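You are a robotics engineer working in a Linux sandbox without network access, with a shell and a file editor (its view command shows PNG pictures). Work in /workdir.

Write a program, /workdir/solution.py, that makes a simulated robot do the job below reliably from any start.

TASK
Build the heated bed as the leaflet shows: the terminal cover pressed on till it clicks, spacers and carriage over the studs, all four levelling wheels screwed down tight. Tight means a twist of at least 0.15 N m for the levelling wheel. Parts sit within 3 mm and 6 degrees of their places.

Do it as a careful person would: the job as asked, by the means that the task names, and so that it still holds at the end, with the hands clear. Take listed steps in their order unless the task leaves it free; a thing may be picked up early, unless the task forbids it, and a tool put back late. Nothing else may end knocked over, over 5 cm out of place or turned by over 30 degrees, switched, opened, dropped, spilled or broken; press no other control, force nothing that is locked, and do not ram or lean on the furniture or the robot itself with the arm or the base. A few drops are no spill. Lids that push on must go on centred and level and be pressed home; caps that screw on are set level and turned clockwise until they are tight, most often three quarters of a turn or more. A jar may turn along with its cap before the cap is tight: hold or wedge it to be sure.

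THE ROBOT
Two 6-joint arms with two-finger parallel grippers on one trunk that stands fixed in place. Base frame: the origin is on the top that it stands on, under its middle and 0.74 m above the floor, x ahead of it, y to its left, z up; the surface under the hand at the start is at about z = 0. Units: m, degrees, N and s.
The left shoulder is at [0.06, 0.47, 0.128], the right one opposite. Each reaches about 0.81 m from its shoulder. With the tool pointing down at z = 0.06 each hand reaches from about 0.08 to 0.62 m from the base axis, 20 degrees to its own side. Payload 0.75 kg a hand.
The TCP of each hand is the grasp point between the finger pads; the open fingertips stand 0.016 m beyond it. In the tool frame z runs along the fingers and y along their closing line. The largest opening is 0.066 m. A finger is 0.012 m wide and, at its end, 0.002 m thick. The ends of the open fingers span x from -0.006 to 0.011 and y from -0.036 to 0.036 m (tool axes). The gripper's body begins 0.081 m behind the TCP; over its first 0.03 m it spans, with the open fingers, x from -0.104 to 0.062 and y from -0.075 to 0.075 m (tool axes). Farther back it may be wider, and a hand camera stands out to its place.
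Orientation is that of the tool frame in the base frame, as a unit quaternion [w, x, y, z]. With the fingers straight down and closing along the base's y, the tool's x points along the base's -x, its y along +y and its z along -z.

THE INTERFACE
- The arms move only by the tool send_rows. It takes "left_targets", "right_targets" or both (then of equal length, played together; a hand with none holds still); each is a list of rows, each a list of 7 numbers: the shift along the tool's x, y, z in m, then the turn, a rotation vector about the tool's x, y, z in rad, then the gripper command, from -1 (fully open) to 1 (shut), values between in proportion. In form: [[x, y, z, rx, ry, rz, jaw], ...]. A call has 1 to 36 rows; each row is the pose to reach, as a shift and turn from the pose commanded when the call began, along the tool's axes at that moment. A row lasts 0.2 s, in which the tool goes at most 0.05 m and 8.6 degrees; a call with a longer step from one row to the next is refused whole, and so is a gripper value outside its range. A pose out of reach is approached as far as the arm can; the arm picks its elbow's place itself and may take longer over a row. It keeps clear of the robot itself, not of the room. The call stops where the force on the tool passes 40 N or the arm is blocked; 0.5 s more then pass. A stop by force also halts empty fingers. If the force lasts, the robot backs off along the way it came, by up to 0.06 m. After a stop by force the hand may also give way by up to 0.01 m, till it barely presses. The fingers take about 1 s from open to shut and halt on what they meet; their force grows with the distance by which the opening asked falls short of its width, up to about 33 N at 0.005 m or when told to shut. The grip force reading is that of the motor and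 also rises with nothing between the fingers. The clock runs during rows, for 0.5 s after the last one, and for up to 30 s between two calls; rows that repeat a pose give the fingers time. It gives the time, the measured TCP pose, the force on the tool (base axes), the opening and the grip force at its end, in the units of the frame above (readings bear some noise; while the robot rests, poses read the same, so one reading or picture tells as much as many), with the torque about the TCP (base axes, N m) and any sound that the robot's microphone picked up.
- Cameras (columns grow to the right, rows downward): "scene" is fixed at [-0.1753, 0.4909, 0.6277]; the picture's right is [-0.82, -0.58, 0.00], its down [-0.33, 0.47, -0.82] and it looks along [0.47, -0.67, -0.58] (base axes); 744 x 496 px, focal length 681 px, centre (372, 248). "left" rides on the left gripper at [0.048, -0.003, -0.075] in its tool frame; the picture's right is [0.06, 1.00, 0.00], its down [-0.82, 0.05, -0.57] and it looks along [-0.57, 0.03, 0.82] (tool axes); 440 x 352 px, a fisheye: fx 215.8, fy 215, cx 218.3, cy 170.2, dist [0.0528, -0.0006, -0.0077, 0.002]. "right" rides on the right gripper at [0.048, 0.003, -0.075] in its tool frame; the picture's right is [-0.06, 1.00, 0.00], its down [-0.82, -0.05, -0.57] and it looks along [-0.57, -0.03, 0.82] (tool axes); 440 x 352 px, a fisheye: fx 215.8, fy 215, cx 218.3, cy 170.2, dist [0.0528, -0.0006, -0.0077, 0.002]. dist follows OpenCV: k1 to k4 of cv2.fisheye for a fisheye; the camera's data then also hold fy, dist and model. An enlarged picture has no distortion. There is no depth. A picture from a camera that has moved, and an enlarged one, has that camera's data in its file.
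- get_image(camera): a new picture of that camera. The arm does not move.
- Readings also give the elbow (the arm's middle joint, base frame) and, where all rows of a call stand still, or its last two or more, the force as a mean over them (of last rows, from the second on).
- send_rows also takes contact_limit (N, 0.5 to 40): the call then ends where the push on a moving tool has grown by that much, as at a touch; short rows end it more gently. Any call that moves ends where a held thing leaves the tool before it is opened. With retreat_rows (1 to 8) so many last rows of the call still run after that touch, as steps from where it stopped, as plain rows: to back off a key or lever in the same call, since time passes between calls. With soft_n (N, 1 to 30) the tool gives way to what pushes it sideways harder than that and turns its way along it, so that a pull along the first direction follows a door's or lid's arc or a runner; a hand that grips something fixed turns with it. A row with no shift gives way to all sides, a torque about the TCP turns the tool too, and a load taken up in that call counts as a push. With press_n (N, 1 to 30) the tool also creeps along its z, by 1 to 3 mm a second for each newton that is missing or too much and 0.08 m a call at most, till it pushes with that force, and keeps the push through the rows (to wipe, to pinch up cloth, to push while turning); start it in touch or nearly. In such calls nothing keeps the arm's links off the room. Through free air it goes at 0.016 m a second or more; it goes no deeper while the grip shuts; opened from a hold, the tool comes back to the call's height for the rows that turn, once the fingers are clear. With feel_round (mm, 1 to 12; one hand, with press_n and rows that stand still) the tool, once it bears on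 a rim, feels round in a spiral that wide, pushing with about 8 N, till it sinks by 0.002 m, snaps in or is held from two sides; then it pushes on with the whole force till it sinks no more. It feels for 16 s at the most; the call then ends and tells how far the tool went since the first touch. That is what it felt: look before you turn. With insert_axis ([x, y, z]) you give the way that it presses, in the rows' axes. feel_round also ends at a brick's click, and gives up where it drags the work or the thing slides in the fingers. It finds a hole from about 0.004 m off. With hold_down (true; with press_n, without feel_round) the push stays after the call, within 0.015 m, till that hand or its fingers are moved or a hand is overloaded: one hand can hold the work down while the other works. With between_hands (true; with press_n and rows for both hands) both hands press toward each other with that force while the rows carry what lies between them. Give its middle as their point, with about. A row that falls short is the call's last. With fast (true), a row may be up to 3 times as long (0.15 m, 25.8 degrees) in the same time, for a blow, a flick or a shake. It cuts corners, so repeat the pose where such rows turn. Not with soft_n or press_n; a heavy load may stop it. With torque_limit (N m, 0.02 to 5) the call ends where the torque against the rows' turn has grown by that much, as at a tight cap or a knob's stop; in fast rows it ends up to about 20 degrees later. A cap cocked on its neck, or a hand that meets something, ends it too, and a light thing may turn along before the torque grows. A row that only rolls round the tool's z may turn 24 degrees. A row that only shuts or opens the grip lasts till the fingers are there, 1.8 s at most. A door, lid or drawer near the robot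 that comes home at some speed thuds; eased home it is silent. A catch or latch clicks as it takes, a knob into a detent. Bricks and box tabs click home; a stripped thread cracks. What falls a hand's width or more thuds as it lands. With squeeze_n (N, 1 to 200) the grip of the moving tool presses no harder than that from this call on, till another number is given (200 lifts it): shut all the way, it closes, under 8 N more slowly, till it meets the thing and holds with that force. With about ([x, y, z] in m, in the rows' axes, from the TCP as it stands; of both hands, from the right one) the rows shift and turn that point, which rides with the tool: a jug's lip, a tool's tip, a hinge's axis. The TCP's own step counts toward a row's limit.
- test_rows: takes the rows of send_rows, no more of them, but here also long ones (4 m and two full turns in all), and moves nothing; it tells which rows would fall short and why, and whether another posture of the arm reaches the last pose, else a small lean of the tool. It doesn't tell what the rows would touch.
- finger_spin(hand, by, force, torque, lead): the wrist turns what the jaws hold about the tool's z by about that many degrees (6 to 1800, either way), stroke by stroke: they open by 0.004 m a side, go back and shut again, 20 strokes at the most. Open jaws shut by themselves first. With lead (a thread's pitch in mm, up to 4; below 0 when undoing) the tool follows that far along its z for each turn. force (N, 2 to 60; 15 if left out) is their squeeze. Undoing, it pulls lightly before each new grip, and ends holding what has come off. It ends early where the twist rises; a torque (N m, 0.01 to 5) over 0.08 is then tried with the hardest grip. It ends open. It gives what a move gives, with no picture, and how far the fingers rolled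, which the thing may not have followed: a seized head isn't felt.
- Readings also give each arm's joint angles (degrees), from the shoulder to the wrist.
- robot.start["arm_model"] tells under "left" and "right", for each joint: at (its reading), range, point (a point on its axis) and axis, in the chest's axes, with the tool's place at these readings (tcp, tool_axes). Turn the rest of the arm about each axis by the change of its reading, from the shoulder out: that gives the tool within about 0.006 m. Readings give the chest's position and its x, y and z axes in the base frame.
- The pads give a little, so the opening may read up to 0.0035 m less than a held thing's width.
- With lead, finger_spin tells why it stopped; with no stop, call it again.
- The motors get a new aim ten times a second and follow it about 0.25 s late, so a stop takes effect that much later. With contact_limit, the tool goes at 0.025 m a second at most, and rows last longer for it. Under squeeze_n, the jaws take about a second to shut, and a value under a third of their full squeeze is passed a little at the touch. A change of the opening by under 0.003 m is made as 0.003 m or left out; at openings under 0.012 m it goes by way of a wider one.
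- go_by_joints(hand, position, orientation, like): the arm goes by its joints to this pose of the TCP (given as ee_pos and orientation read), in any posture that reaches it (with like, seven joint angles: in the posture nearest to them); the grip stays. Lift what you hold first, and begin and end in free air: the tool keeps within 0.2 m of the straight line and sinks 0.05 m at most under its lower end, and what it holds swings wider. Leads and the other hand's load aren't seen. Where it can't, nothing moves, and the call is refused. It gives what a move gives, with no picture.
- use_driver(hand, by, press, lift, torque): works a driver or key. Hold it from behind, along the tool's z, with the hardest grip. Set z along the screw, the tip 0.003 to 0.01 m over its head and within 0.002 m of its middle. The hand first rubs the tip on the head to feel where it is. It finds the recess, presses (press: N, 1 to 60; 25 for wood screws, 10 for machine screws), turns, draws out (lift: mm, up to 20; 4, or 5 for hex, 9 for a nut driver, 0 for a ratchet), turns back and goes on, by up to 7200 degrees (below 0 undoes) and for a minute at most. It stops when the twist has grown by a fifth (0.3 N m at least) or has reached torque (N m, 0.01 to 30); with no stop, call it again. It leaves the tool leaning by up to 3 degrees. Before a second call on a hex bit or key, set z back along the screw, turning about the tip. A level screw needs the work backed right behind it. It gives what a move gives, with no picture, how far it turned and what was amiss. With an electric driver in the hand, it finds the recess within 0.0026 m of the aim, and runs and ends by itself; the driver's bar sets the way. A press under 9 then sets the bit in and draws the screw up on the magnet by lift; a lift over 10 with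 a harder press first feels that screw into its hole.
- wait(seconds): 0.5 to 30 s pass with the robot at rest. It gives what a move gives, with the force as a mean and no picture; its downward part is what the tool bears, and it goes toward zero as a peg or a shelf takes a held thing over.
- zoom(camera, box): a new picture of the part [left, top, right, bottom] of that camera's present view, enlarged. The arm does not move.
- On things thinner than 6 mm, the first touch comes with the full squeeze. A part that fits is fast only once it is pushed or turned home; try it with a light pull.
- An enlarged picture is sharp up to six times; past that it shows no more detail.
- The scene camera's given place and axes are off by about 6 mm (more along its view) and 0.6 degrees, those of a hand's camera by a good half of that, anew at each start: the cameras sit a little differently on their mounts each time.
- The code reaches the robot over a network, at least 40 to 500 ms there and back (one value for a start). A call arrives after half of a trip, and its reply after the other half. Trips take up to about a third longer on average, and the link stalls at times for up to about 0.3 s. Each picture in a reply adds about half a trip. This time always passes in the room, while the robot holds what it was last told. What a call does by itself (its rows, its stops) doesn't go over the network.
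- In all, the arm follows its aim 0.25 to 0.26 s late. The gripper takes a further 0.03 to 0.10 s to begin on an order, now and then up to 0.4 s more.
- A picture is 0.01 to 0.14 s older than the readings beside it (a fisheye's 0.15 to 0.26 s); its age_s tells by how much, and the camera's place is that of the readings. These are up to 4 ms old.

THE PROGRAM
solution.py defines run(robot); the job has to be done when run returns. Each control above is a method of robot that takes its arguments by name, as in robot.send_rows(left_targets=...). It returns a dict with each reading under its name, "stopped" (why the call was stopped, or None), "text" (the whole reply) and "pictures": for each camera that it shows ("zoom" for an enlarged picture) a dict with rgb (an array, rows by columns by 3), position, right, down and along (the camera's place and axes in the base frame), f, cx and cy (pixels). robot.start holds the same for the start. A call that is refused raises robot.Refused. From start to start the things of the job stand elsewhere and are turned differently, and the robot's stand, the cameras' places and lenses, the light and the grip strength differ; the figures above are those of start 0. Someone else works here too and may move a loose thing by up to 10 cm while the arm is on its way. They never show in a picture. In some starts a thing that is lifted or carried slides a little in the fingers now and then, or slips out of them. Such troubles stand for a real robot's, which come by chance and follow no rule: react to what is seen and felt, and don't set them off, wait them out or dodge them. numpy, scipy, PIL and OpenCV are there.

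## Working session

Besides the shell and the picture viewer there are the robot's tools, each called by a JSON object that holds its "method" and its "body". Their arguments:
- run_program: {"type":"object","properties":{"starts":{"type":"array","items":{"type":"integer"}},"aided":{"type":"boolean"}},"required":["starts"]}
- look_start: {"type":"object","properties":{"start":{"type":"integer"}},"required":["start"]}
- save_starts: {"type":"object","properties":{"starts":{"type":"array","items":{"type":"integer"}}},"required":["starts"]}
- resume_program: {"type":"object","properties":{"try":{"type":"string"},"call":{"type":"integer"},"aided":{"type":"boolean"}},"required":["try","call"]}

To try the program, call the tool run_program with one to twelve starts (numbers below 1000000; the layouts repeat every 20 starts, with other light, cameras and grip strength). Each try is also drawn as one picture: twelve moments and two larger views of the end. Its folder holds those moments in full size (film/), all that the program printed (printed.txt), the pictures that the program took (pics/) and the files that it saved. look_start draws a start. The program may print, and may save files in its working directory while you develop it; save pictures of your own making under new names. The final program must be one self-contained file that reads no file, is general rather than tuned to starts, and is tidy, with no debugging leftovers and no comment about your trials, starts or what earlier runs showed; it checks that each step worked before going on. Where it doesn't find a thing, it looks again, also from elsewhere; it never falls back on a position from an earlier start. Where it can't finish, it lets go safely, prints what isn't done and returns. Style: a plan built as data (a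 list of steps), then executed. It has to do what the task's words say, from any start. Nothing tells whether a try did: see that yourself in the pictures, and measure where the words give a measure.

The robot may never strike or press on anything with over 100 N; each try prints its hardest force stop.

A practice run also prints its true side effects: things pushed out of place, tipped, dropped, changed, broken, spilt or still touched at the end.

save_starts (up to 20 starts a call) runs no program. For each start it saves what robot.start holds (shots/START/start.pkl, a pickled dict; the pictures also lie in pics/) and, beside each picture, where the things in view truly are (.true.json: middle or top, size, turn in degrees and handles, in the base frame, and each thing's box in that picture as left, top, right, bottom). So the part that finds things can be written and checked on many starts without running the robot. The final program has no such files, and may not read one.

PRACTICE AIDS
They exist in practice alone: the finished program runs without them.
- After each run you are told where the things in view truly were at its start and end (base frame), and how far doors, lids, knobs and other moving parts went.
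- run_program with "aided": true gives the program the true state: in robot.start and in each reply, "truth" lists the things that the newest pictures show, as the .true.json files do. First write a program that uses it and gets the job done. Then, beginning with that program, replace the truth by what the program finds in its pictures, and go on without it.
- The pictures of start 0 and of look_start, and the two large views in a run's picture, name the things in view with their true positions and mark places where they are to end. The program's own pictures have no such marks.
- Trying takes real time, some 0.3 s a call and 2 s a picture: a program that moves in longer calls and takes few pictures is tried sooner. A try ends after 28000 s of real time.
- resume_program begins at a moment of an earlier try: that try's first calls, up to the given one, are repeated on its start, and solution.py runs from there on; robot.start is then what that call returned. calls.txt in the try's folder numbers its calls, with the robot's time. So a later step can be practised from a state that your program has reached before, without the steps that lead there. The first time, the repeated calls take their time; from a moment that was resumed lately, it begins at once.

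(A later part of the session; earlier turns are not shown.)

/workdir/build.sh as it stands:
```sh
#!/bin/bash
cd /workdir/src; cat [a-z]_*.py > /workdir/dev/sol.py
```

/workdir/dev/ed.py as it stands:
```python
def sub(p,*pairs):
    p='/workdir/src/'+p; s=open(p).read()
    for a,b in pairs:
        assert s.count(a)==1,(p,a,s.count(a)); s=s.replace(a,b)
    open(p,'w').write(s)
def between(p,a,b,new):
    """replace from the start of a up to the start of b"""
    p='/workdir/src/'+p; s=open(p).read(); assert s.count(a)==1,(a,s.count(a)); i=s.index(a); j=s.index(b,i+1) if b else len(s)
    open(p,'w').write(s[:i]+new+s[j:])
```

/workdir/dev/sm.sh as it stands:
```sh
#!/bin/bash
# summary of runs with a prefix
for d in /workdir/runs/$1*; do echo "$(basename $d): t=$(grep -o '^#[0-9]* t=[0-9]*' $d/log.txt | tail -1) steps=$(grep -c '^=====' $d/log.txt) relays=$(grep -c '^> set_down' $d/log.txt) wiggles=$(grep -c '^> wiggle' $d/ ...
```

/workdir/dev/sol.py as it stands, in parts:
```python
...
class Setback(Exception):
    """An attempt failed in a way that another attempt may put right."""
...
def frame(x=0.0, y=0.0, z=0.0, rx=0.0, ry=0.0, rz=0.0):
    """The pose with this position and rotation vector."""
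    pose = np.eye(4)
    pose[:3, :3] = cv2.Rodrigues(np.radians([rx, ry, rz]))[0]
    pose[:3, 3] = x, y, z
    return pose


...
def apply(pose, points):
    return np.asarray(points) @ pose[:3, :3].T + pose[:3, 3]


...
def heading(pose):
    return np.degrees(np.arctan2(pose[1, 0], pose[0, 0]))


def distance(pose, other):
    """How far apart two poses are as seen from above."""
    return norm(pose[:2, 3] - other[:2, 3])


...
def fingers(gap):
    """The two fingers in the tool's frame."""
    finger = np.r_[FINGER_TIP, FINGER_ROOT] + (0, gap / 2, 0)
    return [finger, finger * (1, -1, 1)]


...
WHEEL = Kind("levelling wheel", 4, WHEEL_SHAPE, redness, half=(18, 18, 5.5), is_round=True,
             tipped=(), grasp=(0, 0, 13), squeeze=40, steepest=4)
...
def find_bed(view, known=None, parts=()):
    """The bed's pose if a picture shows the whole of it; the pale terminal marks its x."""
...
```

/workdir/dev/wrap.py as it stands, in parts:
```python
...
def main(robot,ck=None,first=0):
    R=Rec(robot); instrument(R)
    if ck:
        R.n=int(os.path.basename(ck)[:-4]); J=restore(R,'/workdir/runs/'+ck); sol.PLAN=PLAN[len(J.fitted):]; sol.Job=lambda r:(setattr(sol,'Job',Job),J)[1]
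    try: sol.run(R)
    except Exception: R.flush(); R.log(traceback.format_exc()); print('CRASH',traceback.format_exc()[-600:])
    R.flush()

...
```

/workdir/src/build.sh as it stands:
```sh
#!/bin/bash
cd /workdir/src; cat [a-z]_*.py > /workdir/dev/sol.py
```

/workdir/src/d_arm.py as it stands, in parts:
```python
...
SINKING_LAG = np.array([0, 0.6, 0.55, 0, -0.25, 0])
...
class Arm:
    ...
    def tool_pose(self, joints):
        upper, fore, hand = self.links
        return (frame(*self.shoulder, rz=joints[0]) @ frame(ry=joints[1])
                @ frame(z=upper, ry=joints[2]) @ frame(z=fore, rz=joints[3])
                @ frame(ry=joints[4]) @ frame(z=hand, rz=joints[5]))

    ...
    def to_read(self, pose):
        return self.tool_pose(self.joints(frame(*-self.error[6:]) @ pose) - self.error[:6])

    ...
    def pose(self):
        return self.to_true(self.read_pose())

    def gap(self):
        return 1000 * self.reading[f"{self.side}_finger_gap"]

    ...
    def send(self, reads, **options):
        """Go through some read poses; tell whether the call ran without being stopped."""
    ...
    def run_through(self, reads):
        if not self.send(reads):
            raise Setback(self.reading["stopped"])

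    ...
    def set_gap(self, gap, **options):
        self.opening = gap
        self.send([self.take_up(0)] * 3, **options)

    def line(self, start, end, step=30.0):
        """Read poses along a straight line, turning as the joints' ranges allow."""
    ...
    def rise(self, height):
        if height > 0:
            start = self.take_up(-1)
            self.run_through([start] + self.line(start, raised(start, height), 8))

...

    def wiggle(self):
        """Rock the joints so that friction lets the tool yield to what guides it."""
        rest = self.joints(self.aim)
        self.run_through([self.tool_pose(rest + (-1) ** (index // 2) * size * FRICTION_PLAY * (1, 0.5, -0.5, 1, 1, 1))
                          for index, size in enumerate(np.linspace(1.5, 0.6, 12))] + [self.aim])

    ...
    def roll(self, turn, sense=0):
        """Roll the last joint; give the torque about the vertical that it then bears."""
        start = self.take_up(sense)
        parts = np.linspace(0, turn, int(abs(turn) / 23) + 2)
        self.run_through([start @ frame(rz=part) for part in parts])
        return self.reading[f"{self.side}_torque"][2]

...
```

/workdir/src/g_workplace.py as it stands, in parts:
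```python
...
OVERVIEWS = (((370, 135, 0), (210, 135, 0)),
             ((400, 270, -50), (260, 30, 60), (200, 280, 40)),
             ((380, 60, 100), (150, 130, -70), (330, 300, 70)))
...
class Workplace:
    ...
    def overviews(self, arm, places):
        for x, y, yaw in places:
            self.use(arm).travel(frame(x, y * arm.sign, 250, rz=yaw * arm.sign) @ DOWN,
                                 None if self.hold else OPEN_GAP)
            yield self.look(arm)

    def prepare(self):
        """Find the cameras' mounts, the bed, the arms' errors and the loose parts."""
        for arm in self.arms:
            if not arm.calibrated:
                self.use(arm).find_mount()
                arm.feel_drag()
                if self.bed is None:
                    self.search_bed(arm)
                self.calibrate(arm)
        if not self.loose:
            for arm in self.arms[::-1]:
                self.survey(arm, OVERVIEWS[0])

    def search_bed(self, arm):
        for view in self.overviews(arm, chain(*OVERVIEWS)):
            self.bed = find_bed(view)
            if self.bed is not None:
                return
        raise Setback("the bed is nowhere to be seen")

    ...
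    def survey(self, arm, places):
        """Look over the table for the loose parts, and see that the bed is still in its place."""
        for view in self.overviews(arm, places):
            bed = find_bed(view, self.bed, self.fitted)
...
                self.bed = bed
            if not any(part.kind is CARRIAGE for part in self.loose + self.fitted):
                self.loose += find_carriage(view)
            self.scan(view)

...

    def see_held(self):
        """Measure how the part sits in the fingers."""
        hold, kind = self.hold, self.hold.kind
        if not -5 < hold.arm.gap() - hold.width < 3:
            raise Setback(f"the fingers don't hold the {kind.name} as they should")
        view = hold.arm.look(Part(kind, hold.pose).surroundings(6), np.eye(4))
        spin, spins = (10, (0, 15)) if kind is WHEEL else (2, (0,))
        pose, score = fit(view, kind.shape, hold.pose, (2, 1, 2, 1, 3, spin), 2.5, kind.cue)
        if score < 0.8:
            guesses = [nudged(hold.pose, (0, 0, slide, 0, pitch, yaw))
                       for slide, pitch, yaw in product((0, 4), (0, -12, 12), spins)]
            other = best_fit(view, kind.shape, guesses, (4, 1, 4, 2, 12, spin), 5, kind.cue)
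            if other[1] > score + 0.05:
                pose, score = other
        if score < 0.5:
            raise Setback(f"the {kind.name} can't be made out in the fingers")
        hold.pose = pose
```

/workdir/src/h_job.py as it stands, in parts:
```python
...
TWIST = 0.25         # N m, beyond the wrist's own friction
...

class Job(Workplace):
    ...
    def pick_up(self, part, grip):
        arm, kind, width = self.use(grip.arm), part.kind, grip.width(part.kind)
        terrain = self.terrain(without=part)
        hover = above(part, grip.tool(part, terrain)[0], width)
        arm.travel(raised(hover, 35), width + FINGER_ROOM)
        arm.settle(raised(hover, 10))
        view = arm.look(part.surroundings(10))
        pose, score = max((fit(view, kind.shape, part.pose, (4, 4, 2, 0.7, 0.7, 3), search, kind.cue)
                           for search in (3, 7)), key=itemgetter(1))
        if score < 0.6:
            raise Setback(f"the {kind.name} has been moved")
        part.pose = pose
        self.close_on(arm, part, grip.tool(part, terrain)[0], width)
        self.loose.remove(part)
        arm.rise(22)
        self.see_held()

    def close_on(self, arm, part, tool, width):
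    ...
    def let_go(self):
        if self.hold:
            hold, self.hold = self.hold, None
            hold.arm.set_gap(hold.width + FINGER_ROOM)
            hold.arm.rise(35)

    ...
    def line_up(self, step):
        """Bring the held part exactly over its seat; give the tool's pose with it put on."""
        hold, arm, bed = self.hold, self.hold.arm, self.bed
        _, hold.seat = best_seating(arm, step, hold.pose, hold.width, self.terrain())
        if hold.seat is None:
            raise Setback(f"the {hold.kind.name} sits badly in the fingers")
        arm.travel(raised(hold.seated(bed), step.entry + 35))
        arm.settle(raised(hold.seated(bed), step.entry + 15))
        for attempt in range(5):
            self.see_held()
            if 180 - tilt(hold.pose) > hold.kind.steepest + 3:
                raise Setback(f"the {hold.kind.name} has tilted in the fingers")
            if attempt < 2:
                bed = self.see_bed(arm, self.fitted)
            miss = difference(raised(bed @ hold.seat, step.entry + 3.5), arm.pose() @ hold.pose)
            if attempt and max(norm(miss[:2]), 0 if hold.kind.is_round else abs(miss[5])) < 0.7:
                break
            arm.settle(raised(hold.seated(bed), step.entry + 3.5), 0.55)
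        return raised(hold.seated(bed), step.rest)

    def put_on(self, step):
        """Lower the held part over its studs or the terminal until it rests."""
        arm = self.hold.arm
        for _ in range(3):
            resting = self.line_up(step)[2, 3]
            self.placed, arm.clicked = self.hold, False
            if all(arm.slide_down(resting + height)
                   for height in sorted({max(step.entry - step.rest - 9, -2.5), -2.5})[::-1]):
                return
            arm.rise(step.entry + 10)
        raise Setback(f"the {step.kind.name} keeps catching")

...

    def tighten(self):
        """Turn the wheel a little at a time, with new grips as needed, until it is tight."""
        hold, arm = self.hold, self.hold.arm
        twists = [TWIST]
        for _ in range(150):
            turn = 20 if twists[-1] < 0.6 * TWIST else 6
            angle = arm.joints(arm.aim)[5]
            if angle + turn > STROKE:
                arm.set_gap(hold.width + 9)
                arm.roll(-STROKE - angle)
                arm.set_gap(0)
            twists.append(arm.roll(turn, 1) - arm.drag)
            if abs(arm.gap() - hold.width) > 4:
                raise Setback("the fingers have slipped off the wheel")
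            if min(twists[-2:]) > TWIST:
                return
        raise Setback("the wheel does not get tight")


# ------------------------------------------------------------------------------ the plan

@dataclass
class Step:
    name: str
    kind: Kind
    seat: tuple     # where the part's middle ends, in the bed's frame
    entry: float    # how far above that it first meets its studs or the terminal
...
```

View /tmp/a.png

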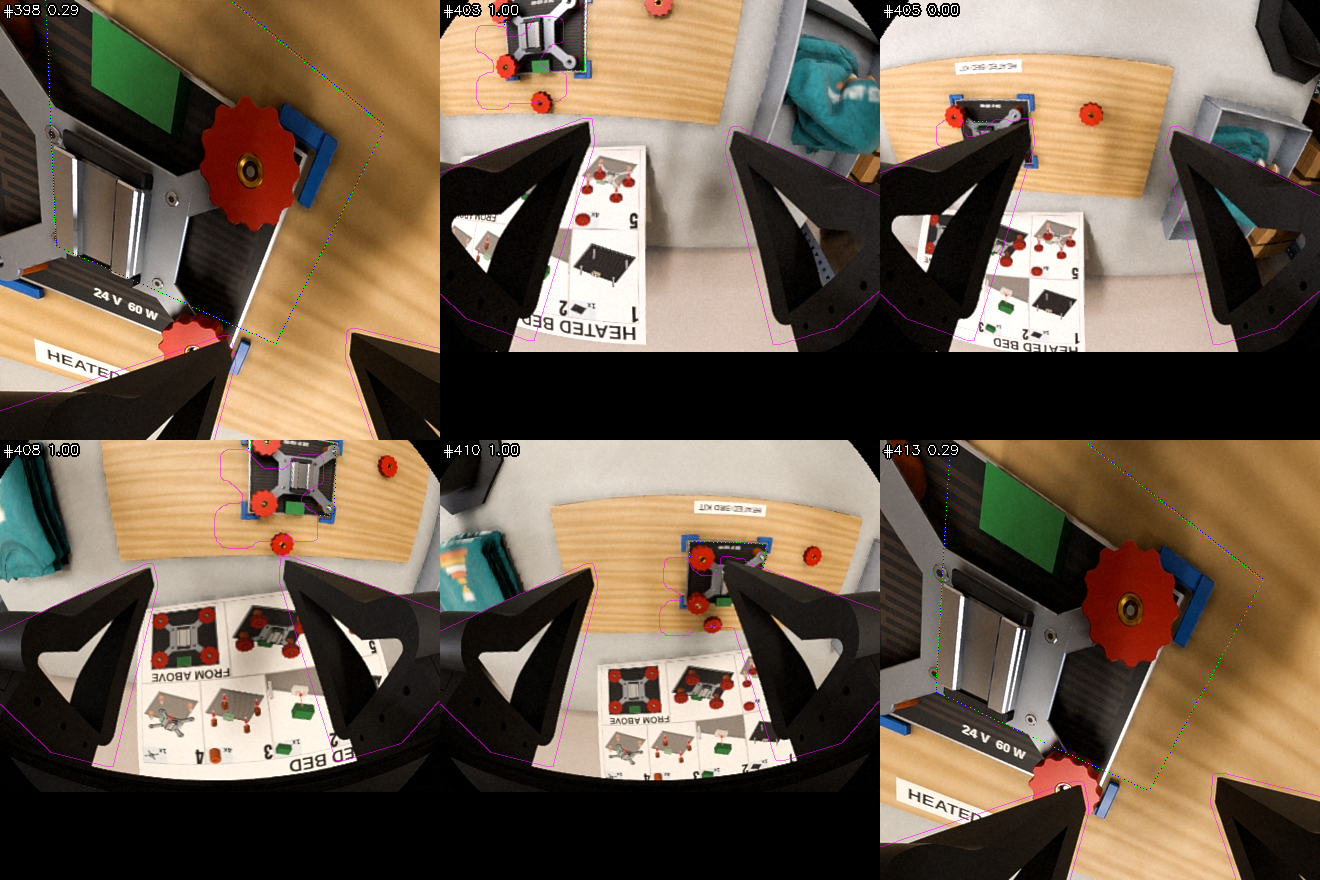

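```bash
cd /workdir && cat > /tmp/e.py <<'E'
from ed import *
sub('d_arm.py',('''    def wiggle(self):''','''    def shift(self, pose):
        """Aim anew at a pose within a few mm; the tool then presses on nothing that it touches."""
        self.sense = 1 if pose[2, 3] < self.pose()[2, 3] + 1 else -1
        joints = self.joints(self.to_read(pose)) + self.lag + (self.sense - 1) * SINKING_LAG
        self.run_through(self.line(self.aim, self.tool_pose(joints)))

    def wiggle(self):'''))
between('h_job.py','    def tighten(self):','\n\n# ------------------------------------------------------------------------------ the plan','''    def tighten(self):
        """Turn the wheel a little at a time, with new grips as needed, until it is tight."""
        arm, twists = self.hold.arm, [TWIST]
        for _ in range(150):
            if arm.joints(arm.aim)[5] > STROKE / 2 - 7:
                self.grip_anew()
            twists.append(arm.roll(20 if twists[-1] < 0.6 * TWIST else 6, 1) - arm.drag)
            self.check_grip()
            if min(twists[-2:]) > TWIST:
                return
        raise Setback("the wheel does not get tight")

    def grip_anew(self):
        """Open the fingers, roll them back round the wheel, clear of the carriage, and shut them."""
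        hold, arm = self.hold, self.hold.arm
        arm.shift(arm.pose())
        arm.set_gap(hold.width + 9)
        for _ in range(3):
            self.see_held()
            wheel = apply(arm.pose(), hold.pose[:3, 3])
            arm.shift(frame(*wheel, rz=heading(arm.pose())) @ frame(z=WHEEL.grasp[2], rx=180))
            if abs(arm.pose()[2, 3] - wheel[2] - WHEEL.grasp[2]) < 1.5:
                break
        arm.roll(-STROKE)
        arm.set_gap(0)
''')
sub('h_job.py',("STROKE = 163.0       # how far the wrist rolls either way from its middle","STROKE = 300.0       # how far the wrist rolls back: a whole number of a wheel's lobes"),
('''                   for height in sorted({max(step.entry - step.rest - 9, -2.5), -2.5})[::-1]):
                return
''','''                   for height in sorted({max(step.entry - step.rest - 9, -2.5), -2.5})[::-1]):
                return
'''),
('''            hold, self.hold = self.hold, None
''','''            hold, self.hold = self.hold, None
            hold.arm.shift(hold.arm.pose())
'''),
('''        arm.rise(22)
''','''        arm.rise(22)
        self.check_grip()
'''),
('''        for attempt in range(5):
            self.see_held()
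''','''        for attempt in range(5):
            self.check_grip()
            self.see_held()
'''))
sub('g_workplace.py',('''    def see_held(self):
        """Measure how the part sits in the fingers."""
        hold, kind = self.hold, self.hold.kind
        if not -5 < hold.arm.gap() - hold.width < 3:
            raise Setback(f"the fingers don't hold the {kind.name} as they should")
''','''    def check_grip(self):
        if not -5 < self.hold.arm.gap() - self.hold.width < 3:
            raise Setback(f"the fingers don't hold the {self.hold.kind.name} as they should")

    def see_held(self):
        """Measure how the part sits between the fingers."""
        hold, kind = self.hold, self.hold.kind
'''),
('''        if not self.loose:
            for arm in self.arms[::-1]:
''','''        if not self.loose:
            self.search_bed(self.arms[0])
            for arm in self.arms:
'''),
('''        for view in self.overviews(arm, chain(*OVERVIEWS)):
            self.bed = find_bed(view)
            if self.bed is not None:
                return
''','''        """Find the bed roughly, or see that it is still in its place."""
        for view in self.overviews(arm, chain([(290, 70, 0)], *OVERVIEWS)):
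            bed = find_bed(view, self.bed, self.fitted)
            if bed is not None:
                if self.bed is None or distance(bed, self.bed) > 12:
                    self.bed = bed
                return
'''),
('''        """Look over the table for the loose parts, and see that the bed is still in its place."""
        for view in self.overviews(arm, places):
            bed = find_bed(view, self.bed, self.fitted)
            if bed is not None and distance(bed, self.bed) > 12:
                self.bed = bed
''','''        """Look over the table for the loose parts."""
        for view in self.overviews(arm, places):
'''))
E
PYTHONPATH=dev python3 /tmp/e.py && ./build.sh
cat > solution.py <<'E'
import sys; sys.path.insert(0,'/workdir/dev')
from wrap import main
def run(robot): main(robot)
E
```

```text
(no output)
```

```bash
cd /workdir && cat > /tmp/e.py <<'E'
from ed import *
sub('d_arm.py',("        self.run_through(self.line(self.aim, self.tool_pose(joints)))\n","        self.send(self.line(self.aim, self.tool_pose(joints)))\n"))
E
PYTHONPATH=dev python3 /tmp/e.py && ./build.sh; python3 -c "
import sys; sys.path.insert(0,'dev'); import wrap"; nproc
```

```text
2
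```

{"method": "run_program", "body": {"starts": [1,2,5,6], "aided": true}}

```text
start 1: the program ran to its end; ended at 1095 s after 827 calls; force stops 0; side effects: none; picture: runs/021_start1/film.png
truly, at the start (base frame, m): silicone spacer middle [0.217, 0.189, 0.009], turned 36.0 degrees; silicone spacer middle [0.305, 0.094, 0.019], turned -6.0 degrees; silicone spacer middle [0.199, 0.029, 0.009], turned -34.0 degrees; silicone spacer middle [0.212, 0.086, 0.009], turned 51.0 degrees; bed carriage middle [0.39, 0.12, 0.019], turned -84.0 degrees; terminal cover middle [0.272, 0.069, 0.017], turned 95.0 degrees; levelling wheel middle [0.353, -0.163, 0.016], turned -70.0 degrees; levelling wheel middle [0.325, -0.271, 0.016], turned -13.0 degrees; levelling wheel middle [0.471, -0.247, 0.016], turned 0.0 degrees; levelling wheel middle [0.435, -0.173, 0.016], turned -119.0 degrees; heated bed middle [0.35, -0.06, 0.027], turned -90.0 degrees; bed kit board middle [0.35, -0.06, 0.008], turned -90.0 degrees; heated bed leaflet middle [0.64, 0.022, 0.133], turned -96.0 degrees; folded teal t-shirt middle [0.322, -0.5, 0.052], turned -90.0 degrees; folded teal t-shirt middle [0.333, -0.501, 0.031], turned -89.0 degrees; teal t-shirt middle [0.365, 0.423, 0.039], its own corners (two of the hem, then the upper outer ends) [[0.361, 0.343, 0.006], [0.342, 0.419, 0.005], [0.464, 0.44, 0.005], [0.292, 0.363, 0.007]], the middle of its top edge [0.418, 0.514, 0.005], 17% lying open
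truly, at the end (base frame, m): silicone spacer middle [0.312, -0.01, 0.023], turned -179.0 degrees; silicone spacer middle [0.393, -0.012, 0.023], turned -20.0 degrees; silicone spacer middle [0.391, -0.107, 0.023], turned -111.0 degrees; silicone spacer middle [0.31, -0.106, 0.023], turned -93.0 degrees; bed carriage middle [0.352, -0.058, 0.04], turned -91.0 degrees; terminal cover middle [0.398, -0.06, 0.02], turned 89.0 degrees; levelling wheel middle [0.311, -0.106, 0.04], turned 81.0 degrees; levelling wheel middle [0.391, -0.107, 0.04], turned -148.0 degrees; levelling wheel middle [0.313, -0.01, 0.04], turned 9.0 degrees; levelling wheel middle [0.393, -0.011, 0.04], turned 172.0 degrees; teal t-shirt middle [0.365, 0.423, 0.039], its own corners (two of the hem, then the upper outer ends) [[0.361, 0.343, 0.006], [0.342, 0.419, 0.005], [0.464, 0.44, 0.005], [0.292, 0.363, 0.007]], the middle of its top edge [0.418, 0.514, 0.005], 17% lying open; folded teal t-shirt middle [0.322, -0.5, 0.052], turned -90.0 degrees; washing tub middle [0.375, 0.415, 0.03], turned 0.0 degrees; folded teal t-shirt middle [0.333, -0.501, 0.031], turned -89.0 degrees; folded teal t-shirt middle [0.324, -0.498, 0.01], turned -91.0 degrees; heated bed middle [0.352, -0.059, 0.027], turned -91.0 degrees
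The bed is built.

start 2: the program ran to its end; ended at 1709 s after 994 calls; force stops 0; side effects: none; picture: runs/021_start2/film.png
truly, at the start (base frame, m): silicone spacer middle [0.391, 0.256, 0.019], turned -109.0 degrees; silicone spacer middle [0.242, 0.14, 0.019], turned 15.0 degrees; silicone spacer middle [0.213, -0.042, 0.009], turned 23.0 degrees; silicone spacer middle [0.178, -0.154, 0.009], turned 158.0 degrees; bed carriage middle [0.39, 0.17, 0.019], turned -84.0 degrees; terminal cover middle [0.236, -0.219, 0.017], turned 166.0 degrees; levelling wheel middle [0.453, -0.171, 0.016], turned 24.0 degrees; levelling wheel middle [0.443, 0.047, 0.016], turned -98.0 degrees; levelling wheel middle [0.451, -0.048, 0.016], turned 129.0 degrees; levelling wheel middle [0.379, -0.145, 0.016], turned -173.0 degrees; heated bed middle [0.35, -0.01, 0.027], turned -90.0 degrees; bed kit board middle [0.35, -0.01, 0.008], turned -90.0 degrees; heated bed leaflet middle [0.616, -0.002, 0.133], turned -97.0 degrees; teal t-shirt middle [0.365, 0.473, 0.039], its own corners (two of the hem, then the upper outer ends) [[0.361, 0.393, 0.006], [0.342, 0.469, 0.005], [0.464, 0.49, 0.005], [0.292, 0.413, 0.007]], the middle of its top edge [0.418, 0.564, 0.005], 17% lying open; washing tub middle [0.375, 0.465, 0.03], turned 0.0 degrees; folded teal t-shirt middle [0.322, -0.45, 0.052], turned -90.0 degrees
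truly, at the end (base frame, m): silicone spacer middle [0.301, 0.024, 0.023], turned 136.0 degrees; silicone spacer middle [0.381, 0.026, 0.023], turned 153.0 degrees; silicone spacer middle [0.303, -0.071, 0.023], turned -141.0 degrees; silicone spacer middle [0.383, -0.07, 0.023], turned 132.0 degrees; bed carriage middle [0.342, -0.023, 0.04], turned -89.0 degrees; terminal cover middle [0.388, -0.022, 0.02], turned 91.0 degrees; levelling wheel middle [0.303, -0.072, 0.04], turned 145.0 degrees; levelling wheel middle [0.381, 0.026, 0.04], turned -76.0 degrees; levelling wheel middle [0.301, 0.024, 0.041], turned -7.0 degrees; levelling wheel middle [0.383, -0.07, 0.04], turned 70.0 degrees; folded teal t-shirt middle [0.322, -0.45, 0.052], turned -90.0 degrees; folded teal t-shirt middle [0.333, -0.451, 0.031], turned -89.0 degrees; folded teal t-shirt middle [0.324, -0.448, 0.01], turned -91.0 degrees; teal t-shirt middle [0.365, 0.473, 0.039], its own corners (two of the hem, then the upper outer ends) [[0.361, 0.393, 0.006], [0.342, 0.469, 0.005], [0.464, 0.49, 0.005], [0.292, 0.413, 0.007]], the middle of its top edge [0.418, 0.564, 0.005], 17% lying open; washing tub middle [0.375, 0.465, 0.03], turned 0.0 degrees; heated bed middle [0.342, -0.023, 0.027], turned -89.0 degrees
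screw a wheel down on stud 4: stopped in row 2 (right hand): the held thing left the tool; the commanded pose is now the measured one
screw a wheel down on stud 4: the bed's rim is not where it was expected
screw a wheel down on stud 4: the bed is nowhere to be seen
screw a wheel down on stud 4: the bed is nowhere to be seen
screw a wheel down on stud 4: the bed is nowhere to be seen
screw a wheel down on stud 4: the bed is nowhere to be seen
screw a wheel down on stud 4: the bed is nowhere to be seen
screw a wheel down on stud 4: the bed is nowhere to be seen
screw a wheel down on stud 4: the bed is nowhere to be seen
screw a wheel down on stud 4: the bed is nowhere to be seen
Not done: screw a wheel down on stud 4

start 5: the program ran to its end; ended at 590 s after 346 calls; force stops 0; side effects: none; picture: runs/021_start5/film.png
truly, at the start (base frame, m): silicone spacer middle [0.294, 0.22, 0.009], turned 101.0 degrees; silicone spacer middle [0.23, 0.002, 0.019], turned -131.0 degrees; silicone spacer middle [0.184, -0.232, 0.009], turned -169.0 degrees; silicone spacer middle [0.255, -0.077, 0.019], turned 66.0 degrees; bed carriage middle [0.391, 0.095, 0.019], turned 51.0 degrees; terminal cover middle [0.21, -0.077, 0.007], turned 67.0 degrees; levelling wheel middle [0.47, -0.267, 0.016], turned 104.0 degrees; levelling wheel middle [0.311, -0.194, 0.016], turned 175.0 degrees; levelling wheel middle [0.311, -0.26, 0.016], turned 47.0 degrees; levelling wheel middle [0.403, -0.28, 0.016], turned -21.0 degrees; heated bed middle [0.35, -0.06, 0.027], turned -90.0 degrees; bed kit board middle [0.35, -0.06, 0.008], turned -90.0 degrees; folded teal t-shirt middle [0.322, -0.5, 0.052], turned -90.0 degrees; folded teal t-shirt middle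 [0.333, -0.501, 0.031], turned -89.0 degrees; folded teal t-shirt middle [0.324, -0.498, 0.01], turned -91.0 degrees; heated bed leaflet middle [0.612, -0.044, 0.133], turned -93.0 degrees
truly, at the end (base frame, m): silicone spacer middle [0.309, -0.01, 0.023], turned 0.0 degrees; silicone spacer middle [0.39, -0.011, 0.023], turned 150.0 degrees; silicone spacer middle [0.389, -0.106, 0.023], turned 46.0 degrees; silicone spacer middle [0.31, -0.107, 0.023], turned -95.0 degrees; bed carriage middle [0.139, -0.032, 0.009], turned 88.0 degrees; terminal cover middle [0.395, -0.059, 0.02], turned 90.0 degrees; levelling wheel middle [0.47, -0.267, 0.016], turned 104.0 degrees; levelling wheel middle [0.311, -0.194, 0.016], turned 175.0 degrees; levelling wheel middle [0.311, -0.26, 0.016], turned 47.0 degrees; levelling wheel middle [0.403, -0.28, 0.016], turned -21.0 degrees; heated bed middle [0.349, -0.059, 0.027], turned -90.0 degrees; bed kit board middle [0.35, -0.06, 0.008], turned -90.0 degrees; folded teal t-shirt middle [0.322, -0.5, 0.052], turned -90.0 degrees; folded teal t-shirt middle [0.333, -0.501, 0.031], turned -89.0 degrees; folded teal t-shirt middle [0.324, -0.498, 0.01], turned -91.0 degrees
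put the carriage over the studs: the carriage sits badly in the fingers
CRASH (step)
    ~~~~~~~~~~~~~^^^^^^
  File "/workdir/dev/sol.py", line 1177, in fit_part
    part = self.see_seat(step)[0] if self.placed else None
           ~~~~~~~~~~~~~^^^^^^
  File "/workdir/dev/wrap.py", line 51, in g
    try: r=f(self,*a,**k)
           ~^^^^^^^^^^^^^
  File "/workdir/dev/sol.py", line 1199, in see_seat
    seat = self.placed.seat @ frame(rz=turn if kind.is_round else 0)
           ~~~~~~~~~~~~~~~~~^~~~~~~~~~~~~~~~~~~~~~~~~~~~~~~~~~~~~~~~
ValueError: matmul: Input operand 0 does not have enough dimensions (has 0, gufunc core with signature (n?,k),(k,m?)->(n?,m?) requires 1)

start 6: the program ran to its end; ended at 1139 s after 863 calls; force stops 0; side effects: none; picture: runs/021_start6/film.png
truly, at the start (base frame, m): silicone spacer middle [0.213, 0.207, 0.009], turned 99.0 degrees; silicone spacer middle [0.244, 0.117, 0.019], turned 61.0 degrees; silicone spacer middle [0.254, -0.021, 0.019], turned -116.0 degrees; silicone spacer middle [0.254, -0.225, 0.019], turned -37.0 degrees; bed carriage middle [0.377, 0.165, 0.019], turned -130.0 degrees; terminal cover middle [0.149, 0.119, 0.007], turned 147.0 degrees; levelling wheel middle [0.31, -0.277, 0.016], turned -137.0 degrees; levelling wheel middle [0.385, -0.27, 0.016], turned -53.0 degrees; levelling wheel middle [0.451, -0.219, 0.016], turned -15.0 degrees; levelling wheel middle [0.469, -0.15, 0.016], turned 25.0 degrees; heated bed middle [0.35, -0.06, 0.027], turned -90.0 degrees; bed kit board middle [0.35, -0.06, 0.008], turned -90.0 degrees; folded teal t-shirt middle [0.322, -0.5, 0.052], turned -90.0 degrees; folded teal t-shirt middle [0.333, -0.501, 0.031], turned -89.0 degrees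; folded teal t-shirt middle [0.324, -0.498, 0.01], turned -91.0 degrees; heated bed leaflet middle [0.645, -0.015, 0.133], turned -87.0 degrees
truly, at the end (base frame, m): silicone spacer middle [0.334, -0.004, 0.023], turned -113.0 degrees; silicone spacer middle [0.415, -0.008, 0.023], turned 43.0 degrees; silicone spacer middle [0.329, -0.099, 0.023], turned -4.0 degrees; silicone spacer middle [0.409, -0.103, 0.023], turned -145.0 degrees; bed carriage middle [0.372, -0.053, 0.04], turned 87.0 degrees; terminal cover middle [0.417, -0.056, 0.02], turned 87.0 degrees; levelling wheel middle [0.409, -0.104, 0.04], turned 88.0 degrees; levelling wheel middle [0.329, -0.099, 0.04], turned 92.0 degrees; levelling wheel middle [0.414, -0.008, 0.04], turned -95.0 degrees; levelling wheel middle [0.334, -0.003, 0.04], turned 26.0 degrees; teal t-shirt middle [0.365, 0.423, 0.039], its own corners (two of the hem, then the upper outer ends) [[0.361, 0.343, 0.006], [0.342, 0.419, 0.005], [0.464, 0.44, 0.005], [0.292, 0.363, 0.007]], the middle of its top edge [0.418, 0.514, 0.005], 17% lying open; folded teal t-shirt middle [0.322, -0.5, 0.052], turned -90.0 degrees; folded teal t-shirt middle [0.333, -0.501, 0.031], turned -89.0 degrees; washing tub middle [0.375, 0.415, 0.03], turned 0.0 degrees; folded teal t-shirt middle [0.324, -0.498, 0.01], turned -91.0 degrees; heated bed middle [0.371, -0.053, 0.027], turned -93.0 degrees
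screw a wheel down on stud 3: the fingers don't hold the levelling wheel as they should
screw a wheel down on stud 3: the bed's rim is not where it was expected
The bed is built.
```

```bash
cd /workdir; dev/sm.sh 021 3; cat > dev/tw.py <<'E'
"""compact view of the wheel strokes in a log: tw.py RUN [stud] [v]"""
import sys,re
on=False; row=[]; want=sys.argv[2] if len(sys.argv)>2 else ''; verbose=len(sys.argv)>3
def flush():
    if row: print('    '+' '.join(row)); row.clear()
for l in open(f'/workdir/runs/{sys.argv[1]}/log.txt'):
    m=re.match(r'#(\d+) t=\d+ send_rows ([LR])(\d+) .*?\[(.*?)\] F \[(.*?)\] Tz (\S+) gap (\S+) (\S+)(.*)',l)
    if l.startswith('====='): flush(); on='wheel' in l and want in l; on and print(l.strip())
    if not on: continue
    if m:
        p=[float(x) for x in m[4].split()]; F=[float(x) for x in m[5].split()]
        if p[2]>64 or p[2]<40: continue
        if m[3]=='2' and float(m[7])<40:
            row.append(f'{float(m[6])*100:.0f}'+(f'({F[0]:.0f},{F[1]:.0f},{F[2]:.0f})' if verbose else '')+(' STOP' if 'stopped' in m[9] else ''))
        elif verbose: flush(); print(f'#{m[1]} {m[2]}{m[3]}',p,F,m[6],m[7],m[9][:80] if 'stopped' in m[9] or 'heard' in m[9] else '')
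    elif l.startswith(('**','  = see_seat','> wiggle')): flush(); print(l.strip()[:120])
    elif l.startswith('  = see_held') and float(l.split()[-1])>40: flush(); print(re.sub(r'\s+',' ',l.strip()))
flush()
E
python3 dev/tw.py 021_start2 "stud 4" v | head -60
```

```text
021_start1: t=#827 t=1095 steps=10 relays=0 wiggles=1
1192:** SAY The bed is built.
021_start2: t=#994 t=1709 steps=10 relays=1 wiggles=0
1167:#800 t=1210 gap 0.0 20.5 stopped in row 2 (right hand): the held thing left the tool
1172:** SAY screw a wheel down on stud 4: stopped in row 2 (right hand): the held thing left the tool
1192:** SAY screw a wheel down on stud 4: the bed's rim is not where it was expected
021_start5: t=#346 t=590 steps=6 relays=1 wiggles=4
582:** SAY put the carriage over the studs: the carriage sits badly in the fingers
616:ValueError: matmul: Input operand 0 does not have enough dimensions (has 0, gufunc core with signature (n?,k),(k,m?)->(n?,m?) requires 1)
021_start6: t=#863 t=1139 steps=10 relays=0 wiggles=2
990:** SAY screw a wheel down on stud 3: the fingers don't hold the levelling wheel as they should
995:** SAY screw a wheel down on stud 3: the bed's rim is not where it was expected
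1263:** SAY The bed is built.
===== screw a wheel down on stud 4
#685 R8 [450.9, -51.7, 50.2] [0.7, 1.3, 3.5] 0.01 49.8 
#687 R8 [452.0, -51.9, 40.8] [0.8, 3.0, 3.6] -0.07 49.8 
#688 R8 [453.8, -53.4, 41.2] [1.5, 1.0, 2.6] 0.05 49.8 
#689 R8 [452.0, -53.0, 40.7] [1.1, 2.4, 2.3] -0.07 49.8 
#692 R4 [452.2, -54.0, 45.1] [-0.3, 1.0, -4.8] -0.08 34.4 
#694 R21 [147.9, 5.7, 61.1] [-0.3, 2.0, 2.8] -0.03 34.2 
#699 R6 [147.5, 4.4, 50.9] [-0.5, -0.7, -5.2] -0.05 50.2 
#704 R8 [147.9, 6.7, 40.8] [-0.8, 2.0, 3.3] -0.07 50.0 
#722 R5 [316.9, 33.8, 54.8] [4.3, 9.5, 10.4] 0.0 34.8 
#723 R1 [317.0, 33.9, 54.7] [3.5, 8.6, 11.7] 0.03 34.8 
    13(-2,-6,6) 11(-2,-2,7) 7(-3,-2,7) 7(3,7,12) 11(2,6,10) 8(-0,1,9) 11(4,8,11) 11(0,2,9) 8(3,7,10) 6(2,5,8) 8(-1,-1,6)
#735 R1 [316.6, 34.3, 53.8] [-1.0, 0.7, 4.6] -0.09 34.8 
#736 R3 [316.4, 33.1, 54.1] [-1.8, -4.6, -0.7] -0.07 44.8 
= see_held [ 1.1 0.2 11.8] axis [-0. 0.01 -1. ] gap 44.8
#738 R1 [316.8, 33.2, 61.9] [-5.3, -10.3, -2.9] -0.04 44.8 
= see_held [ 1.1 -0.1 19.8] axis [-0.01 0.01 -1. ] gap 44.8
#740 R1 [317.3, 33.7, 55.7] [1.1, 2.7, 2.8] 0.02 44.8 
#741 R15 [316.9, 33.3, 55.0] [2.0, 2.1, 1.2] -0.09 44.8 
#742 R3 [316.6, 32.9, 55.1] [-5.4, -9.7, -0.4] -0.05 34.2 
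    8(3,7,9) 6(-3,-4,3) 8(-2,-6,3) 8(-2,-2,5) 8(2,4,4) 5(1,2,5) 8(4,9,7) 9(1,0,4) 10(-1,-3,4) 8(2,3,5) 5(2,4,6) 12(2,5,6) 6(2,4,7) 7(5,9,7) 10(-1,-1,4)
#758 R1 [316.7, 33.2, 54.3] [-5.5, -8.8, 1.3] -0.08 34.2 
#759 R3 [316.4, 31.4, 51.9] [-2.2, -4.3, -0.6] -0.04 45.2 
= see_held [ 2.5 0.6 10.1] axis [-0.02 -0. -1. ] gap 45.2
#761 R1 [316.9, 31.9, 52.4] [-1.1, -2.3, -4.2] -0.05 45.2 
= see_held [ 1.9 0. 11.1] axis [-0.02 -0. -1. ] gap 45.2
#763 R1 [317.0, 32.2, 53.9] [-1.5, -3.4, -5.0] -0.08 45.2 
#764 R15 [317.7, 32.2, 52.0] [0.8, 0.9, -0.8] -0.01 45.2 
#765 R3 [316.9, 32.6, 51.9] [5.4, 9.9, 2.0] -0.07 34.4 
    10(5,11,8) 7(5,11,7) 7(5,11,8) 8(5,12,8) 9(-1,-0,3) 11(-2,-2,2) 6(2,2,3) 9(-5,-11,0) 11(-2,-5,2) 11(-3,-4,1) 7(2,3,6) 9(-7,-12,-0) 11(-1,-2,2) 9(-0,-2,1) 9(5,9,8)
#781 R1 [316.9, 32.5, 51.1] [3.3, 5.9, 6.1] -0.1 34.4 
#782 R3 [317.0, 32.2, 50.4] [4.7, 9.0, 0.6] -0.05 45.4 
= see_held [ 0.9 -0.2 9.2] axis [-0.01 -0. -1. ] gap 45.4
#784 R1 [316.8, 31.0, 51.4] [3.5, 8.2, -1.3] -0.01 45.4 
= see_held [ 1.9 0.1 10.8] axis [-0.02 -0. -1. ] gap 45.4
#786 R1 [317.1, 31.4, 52.6] [-0.5, 0.3, -3.1] -0.03 45.4 
#787 R15 [305.1, 33.1, 50.1] [-0.8, 6.0, 5.6] -0.37 45.8 
#788 R3 [308.9, 28.7, 49.9] [0.6, 3.2, 5.2] -0.26 32.8 
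    5(-1,2,5) 14(-9,-10,-0) 17(0,8,-0) 25(-1,2,1) 26(-2,2,-0) 26(3,14,2) 22(-0,2,0) 19(-1,1,0) 12(1,2,-1) 9(6,9,1) 18(6,9,-0) -5(-4,-7,-2) STOP
#801 R1 [333.6, 25.6, 49.3] [4.8, 10.3, 1.9] -0.07 0.0 
#802 R3 [332.0, 27.6, 48.8] [3.2, 6.3, -2.7] 0.05 48.8 
** SAY screw a wheel down on stud 4: stopped in row 2 (right hand): the held thing left the tool; the commanded pose is 
** SAY screw a wheel down on stud 4: the bed's rim is not where it was expected
** SAY screw a wheel down on stud 4: the bed is nowhere to be seen
** SAY screw a wheel down on stud 4: the bed is nowhere to be seen
** SAY screw a wheel down on stud 4: the bed is nowhere to be seen
** SAY screw a wheel down on stud 4: the bed is nowhere to be seen
** SAY screw a wheel down on stud 4: the bed is nowhere to be seen
** SAY screw a wheel down on stud 4: the bed is nowhere to be seen
** SAY screw a wheel down on stud 4: the bed is nowhere to be seen
** SAY screw a wheel down on stud 4: the bed is nowhere to be seen
** SAY Not done: screw a wheel down on stud 4
```

```bash
cd /workdir && python3 dev/tw.py 021_start6 "stud 3" v | head -50
```

```text
===== screw a wheel down on stud 3
#551 R8 [449.0, -217.8, 49.9] [0.5, 1.3, 2.5] -0.02 49.9 
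#553 R8 [452.3, -220.4, 40.4] [0.9, 2.2, 3.2] -0.04 49.9 
#554 R8 [450.9, -219.7, 40.1] [0.3, 1.0, 3.0] -0.03 49.9 
#557 R4 [450.5, -220.0, 47.7] [-0.4, 0.0, -4.1] -0.06 34.5 
#565 R8 [391.1, -14.0, 63.1] [1.2, 1.8, 2.4] -0.03 34.5 
#566 R8 [392.3, -15.2, 63.6] [0.6, 1.9, 2.9] 0.0 34.5 
#567 R8 [391.4, -14.8, 62.7] [-0.1, -0.4, 2.0] -0.07 34.5 
#570 R4 [392.2, -13.8, 57.7] [3.5, 4.9, 12.2] -0.04 34.5 
> wiggle
#571 R13 [391.7, -14.1, 53.0] [0.5, 1.4, 6.7] -0.03 34.5 
#572 R1 [391.7, -14.1, 53.0] [3.5, 5.9, 10.7] -0.08 34.5 
    13(4,5,10) 10(-4,-5,6) 8(-5,-7,4) 8(-5,-4,4) 7(-5,-8,5) 10(-5,-7,5) 11(-5,-6,7) 10(-5,-7,5)
#581 R1 [391.7, -14.3, 52.7] [-1.1, -2.4, 6.5] -0.03 34.5 
#582 R3 [392.1, -14.7, 52.1] [-0.5, 0.9, -0.2] 0.0 45.5 
= see_held [ 0.9 -0.5 10.1] axis [ 0. 0. -1.] gap 45.5
#584 R1 [392.1, -14.6, 57.2] [-2.3, -3.9, -2.5] -0.03 45.5 
= see_held [ 1.3 -0.3 13.5] axis [ 0. 0. -1.] gap 45.5
#586 R1 [392.1, -13.6, 56.4] [-0.2, 0.0, 2.3] -0.01 45.5 
#587 R15 [393.6, -12.1, 58.0] [3.3, 4.4, 0.6] -0.08 45.5 
#588 R3 [393.8, -12.4, 58.0] [3.6, 5.7, 2.2] 0.0 34.5 
    13(1,1,7) 8(1,1,6) 9(6,7,10) 12(5,6,11) 9(-7,-9,5) 9(-9,-13,3) 8(4,5,10) 12(-9,-11,3) 12(-8,-9,3) 9(-6,-6,3) 7(-4,-4,5) 10(-5,-6,2) 10(-3,-4,2) 7(-3,-4,1) 12(-1,-1,3)
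#604 R1 [391.5, -11.5, 57.1] [5.3, 7.9, 7.6] -0.04 34.5 
#605 R3 [391.6, -12.6, 57.6] [-1.2, -1.8, -0.3] -0.08 45.5 
= see_held [-0.9 -0.2 16.3] axis [ 0. 0. -1.] gap 45.5
#607 R1 [390.7, -13.9, 51.0] [-0.1, -0.2, 0.7] -0.04 45.5 
= see_held [0.1 0.8 9.6] axis [ 0. 0. -1.] gap 45.5
#609 R1 [390.7, -13.8, 53.1] [0.7, 2.6, -2.7] -0.06 45.5 
#610 R15 [391.1, -14.7, 51.6] [3.7, 4.6, -0.5] -0.03 45.5 
#611 R3 [391.8, -14.2, 51.7] [5.7, 8.6, 0.2] -0.05 34.2 
    7(-7,-10,0) 10(-8,-11,-1) 9(-8,-10,1) 7(6,9,7) 9(5,9,6) 9(-2,-2,2) 12(0,1,4) 9(-1,-1,3) 9(1,2,2) 8(2,3,6) 10(1,2,5) 7(-4,-5,-1) 11(-5,-6,-0) 9(-6,-7,-0) 11(3,4,3)
#627 R1 [391.3, -13.9, 50.8] [-2.1, -0.8, 3.6] -0.04 34.2 
#628 R3 [392.6, -13.0, 52.5] [4.9, 6.7, 1.5] -0.09 45.2 
= see_held [-1. -1.3 11.9] axis [ 0. -0. -1.] gap 45.2
#630 R1 [392.4, -13.1, 53.7] [7.6, 9.4, -1.6] -0.04 45.2 
#631 R15 [392.5, -13.8, 52.2] [5.1, 8.3, 0.3] -0.09 45.2 
#632 R3 [392.2, -14.1, 51.7] [6.0, 9.8, 0.4] -0.06 34.5 
    9(2,0,3) 10(-8,-11,-0) 9(-8,-12,-0) 11(5,7,7) 9(3,7,8) 11(-1,-2,3) 11(6,9,7) 9(6,9,7) 7(-5,-6,-1) 11(-4,-5,1) 9(-2,-3,0) 10(-3,-4,0) 9(1,3,3) 9(8,10,7) 6(-3,-4,2)
#648 R1 [391.4, -13.3, 50.9] [-6.5, -9.1, 0.0] -0.08 34.2 
#649 R3 [391.3, -14.4, 50.2] [-0.5, -0.7, -0.5] -0.09 45.2 
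= see_held [ 0.5 -0.2 10.3] axis [ 0.01 0. -1. ] gap 45.2
#651 R1 [391.9, -13.6, 56.4] [-4.4, -5.5, -3.1] 0.0 45.2 
= see_held [-0.1 -0.5 14.1] axis [ 0.01 0. -1. ] gap 45.2
#653 R1 [392.0, -14.0, 52.8] [-5.5, -8.0, 0.0] 0.02 45.2 
= see_held [-0.8 -1.2 15.4] axis [ 0.01 0.01 -1. ] gap 45.2
#655 R1 [391.5, -14.6, 46.8] [3.8, 4.3, 0.7] 0.01 45.2 
#656 R15 [389.8, -13.4, 51.7] [4.2, 8.1, 2.1] -0.06 45.2 
#657 R3 [386.7, -12.9, 51.0] [-2.4, -0.6, 0.3] -0.08 0.0 
    10(-3,-2,1)
#659 R1 [385.8, -13.0, 48.0] [3.1, 4.3, 3.9] -0.05 0.0 
```

```bash
cd /workdir && python3 - <<'E'
import re,glob,numpy as np
rows=[]
for f in sorted(glob.glob('runs/021_start*/log.txt')+glob.glob('runs/017_start*/log.txt')):
    L=open(f).read().split('\n')
    for i,l in enumerate(L):
        if l.startswith('  = lower') and 'squeeze_n' in L[i+1]:
            m=re.search(r'send_rows ([LR])\d+ .*?\[(.*?)\]',L[i-1]); p=np.array(m[2].split(),float)
            q=np.array(re.search(r'\[(.*?)\]',L[i+1])[1].split(),float)
            r=np.hypot(p[0]-60,p[1]-(470 if m[1]=='L' else -470))
            h=next((x for x in L[i:i+8] if 'see_held' in x),None); hz=float(re.search(r'\[(.*?)\]',h)[1].split()[2]) if h else np.nan
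            k=next((x for x in L[i:i+8] if 'fit#' in x),'x x').split()[1]
            rows.append((r,float(l.split()[2]),q[2]-p[2],hz,k))
for lo,hi in((0,420),(420,480),(480,530),(530,700)):
    a=np.array([r[:4] for r in rows if lo<=r[0]<hi]); print(lo,hi,len(a),'resid',a[:,1].mean().round(1),a[:,1].std().round(1),'drift on closing',a[:,2].mean().round(1),a[:,2].std().round(1), np.sort(a[:,1]+a[:,2]).round(1)[[0,1,-2,-1]])
for k in('wheel','spacer','cover','carriage'): print(k,sorted(round(r[3],1) for r in rows if r[4]==k))
E
grep -h "see_held" runs/021_start1/log.txt | awk '$NF>40' | sed 's/axis.*//' | tr -s ' ' | tr '\n' ' ' | sed 's/= see_held//g'; python3 dev/tw.py 021_start1 | grep -v held | cut -c1-200 | grep -B1 "see_seat"
```

```text
0 420 21 resid -0.0 0.5 drift on closing -0.1 0.3 [-1.2 -0.8  0.4  1.1]
420 480 16 resid 0.3 1.2 drift on closing -0.2 0.7 [-1.4 -1.4  1.7  3.2]
480 530 39 resid -0.3 0.7 drift on closing -0.4 0.4 [-2.5 -2.   0.9  1. ]
530 700 14 resid 0.1 0.9 drift on closing -0.5 1.0 [-3.4 -1.3  1.5  2.5]
wheel [10.9, 11.4, 11.4, 11.5, 11.9, 12.0, 12.0, 12.1, 12.2, 12.3, 12.5, 12.7, 12.9, 13.3, 13.8, 14.0]
spacer [9.9, 10.8, 11.2, 11.2, 11.6, 11.9, 12.0, 12.3, 12.4, 12.6, 12.6, 12.7, 12.7, 12.7, 12.8, 12.9, 13.0, 13.0, 13.0, 13.0, 13.1, 13.3, 13.3, 13.4, 13.4, 13.6, 13.7, 13.7, 14.0, 14.1]
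cover [10.7, 11.4, 11.5, 11.9, 11.9, 12.0, 12.0, 20.9]
carriage [9.4, 10.7, 11.2, 12.1, 12.2, 12.6, 13.3]
  [ 4.5 0. 12.1]    [ 4.4 -0. 11.8]    [ 4.4 0. 11.7]    [ 0.7 0.2 12.7]    [ 0.7 0.2 11.2]    [-0.1 -0.2 12.3]    [ 1. 0.4 12.4]    [ 0.3 0.3 12.8]    [-0. -0.6 13.6]    [ 0.8 0.3 11.7]    [-0.8 -0.6 16.7]    [-0.2 0.2 13.2]    [ 0.7 0.3 12.6]    [ 0.8 0.2 12.1]    [-1. -1.4 10.8]    [-0.2 -1.1 16.2]    [-0.2 -0.6 13.2]    [1.1 0.3 8.9]    [-0.9 -0.5 11. ]    [ 0. -0.1 13.1]    [ 0.8 -0.2 11.6]    [ 0.1 -0.6 15.7]    [-0.4 -0.7 10.4]    [ 0.3 -0.4 15. ]    [ 0.6 -0.1 11.5]    [-0.4 -0.4 15.2]    [-1.5 -1. 16.7]    [-0.2 -0.6 12.4]    [ 0.1 0.1 14.7]    [ 1. 1.3 11.6]    [-0.8 0.2 15.7]    [-1.7 -0.8 12.7]      9 7 10 10 14 11 13 25 32 37 32 41 50
= see_seat -0.2
--
    11 8 7 7 10 7 10 15 7 11 13 24 31 41 49
= see_seat 0.0
--
    7 3 8 13 24 29 42 43
= see_seat -0.2
--
    9 23 29 34 42
= see_seat -0.2
```

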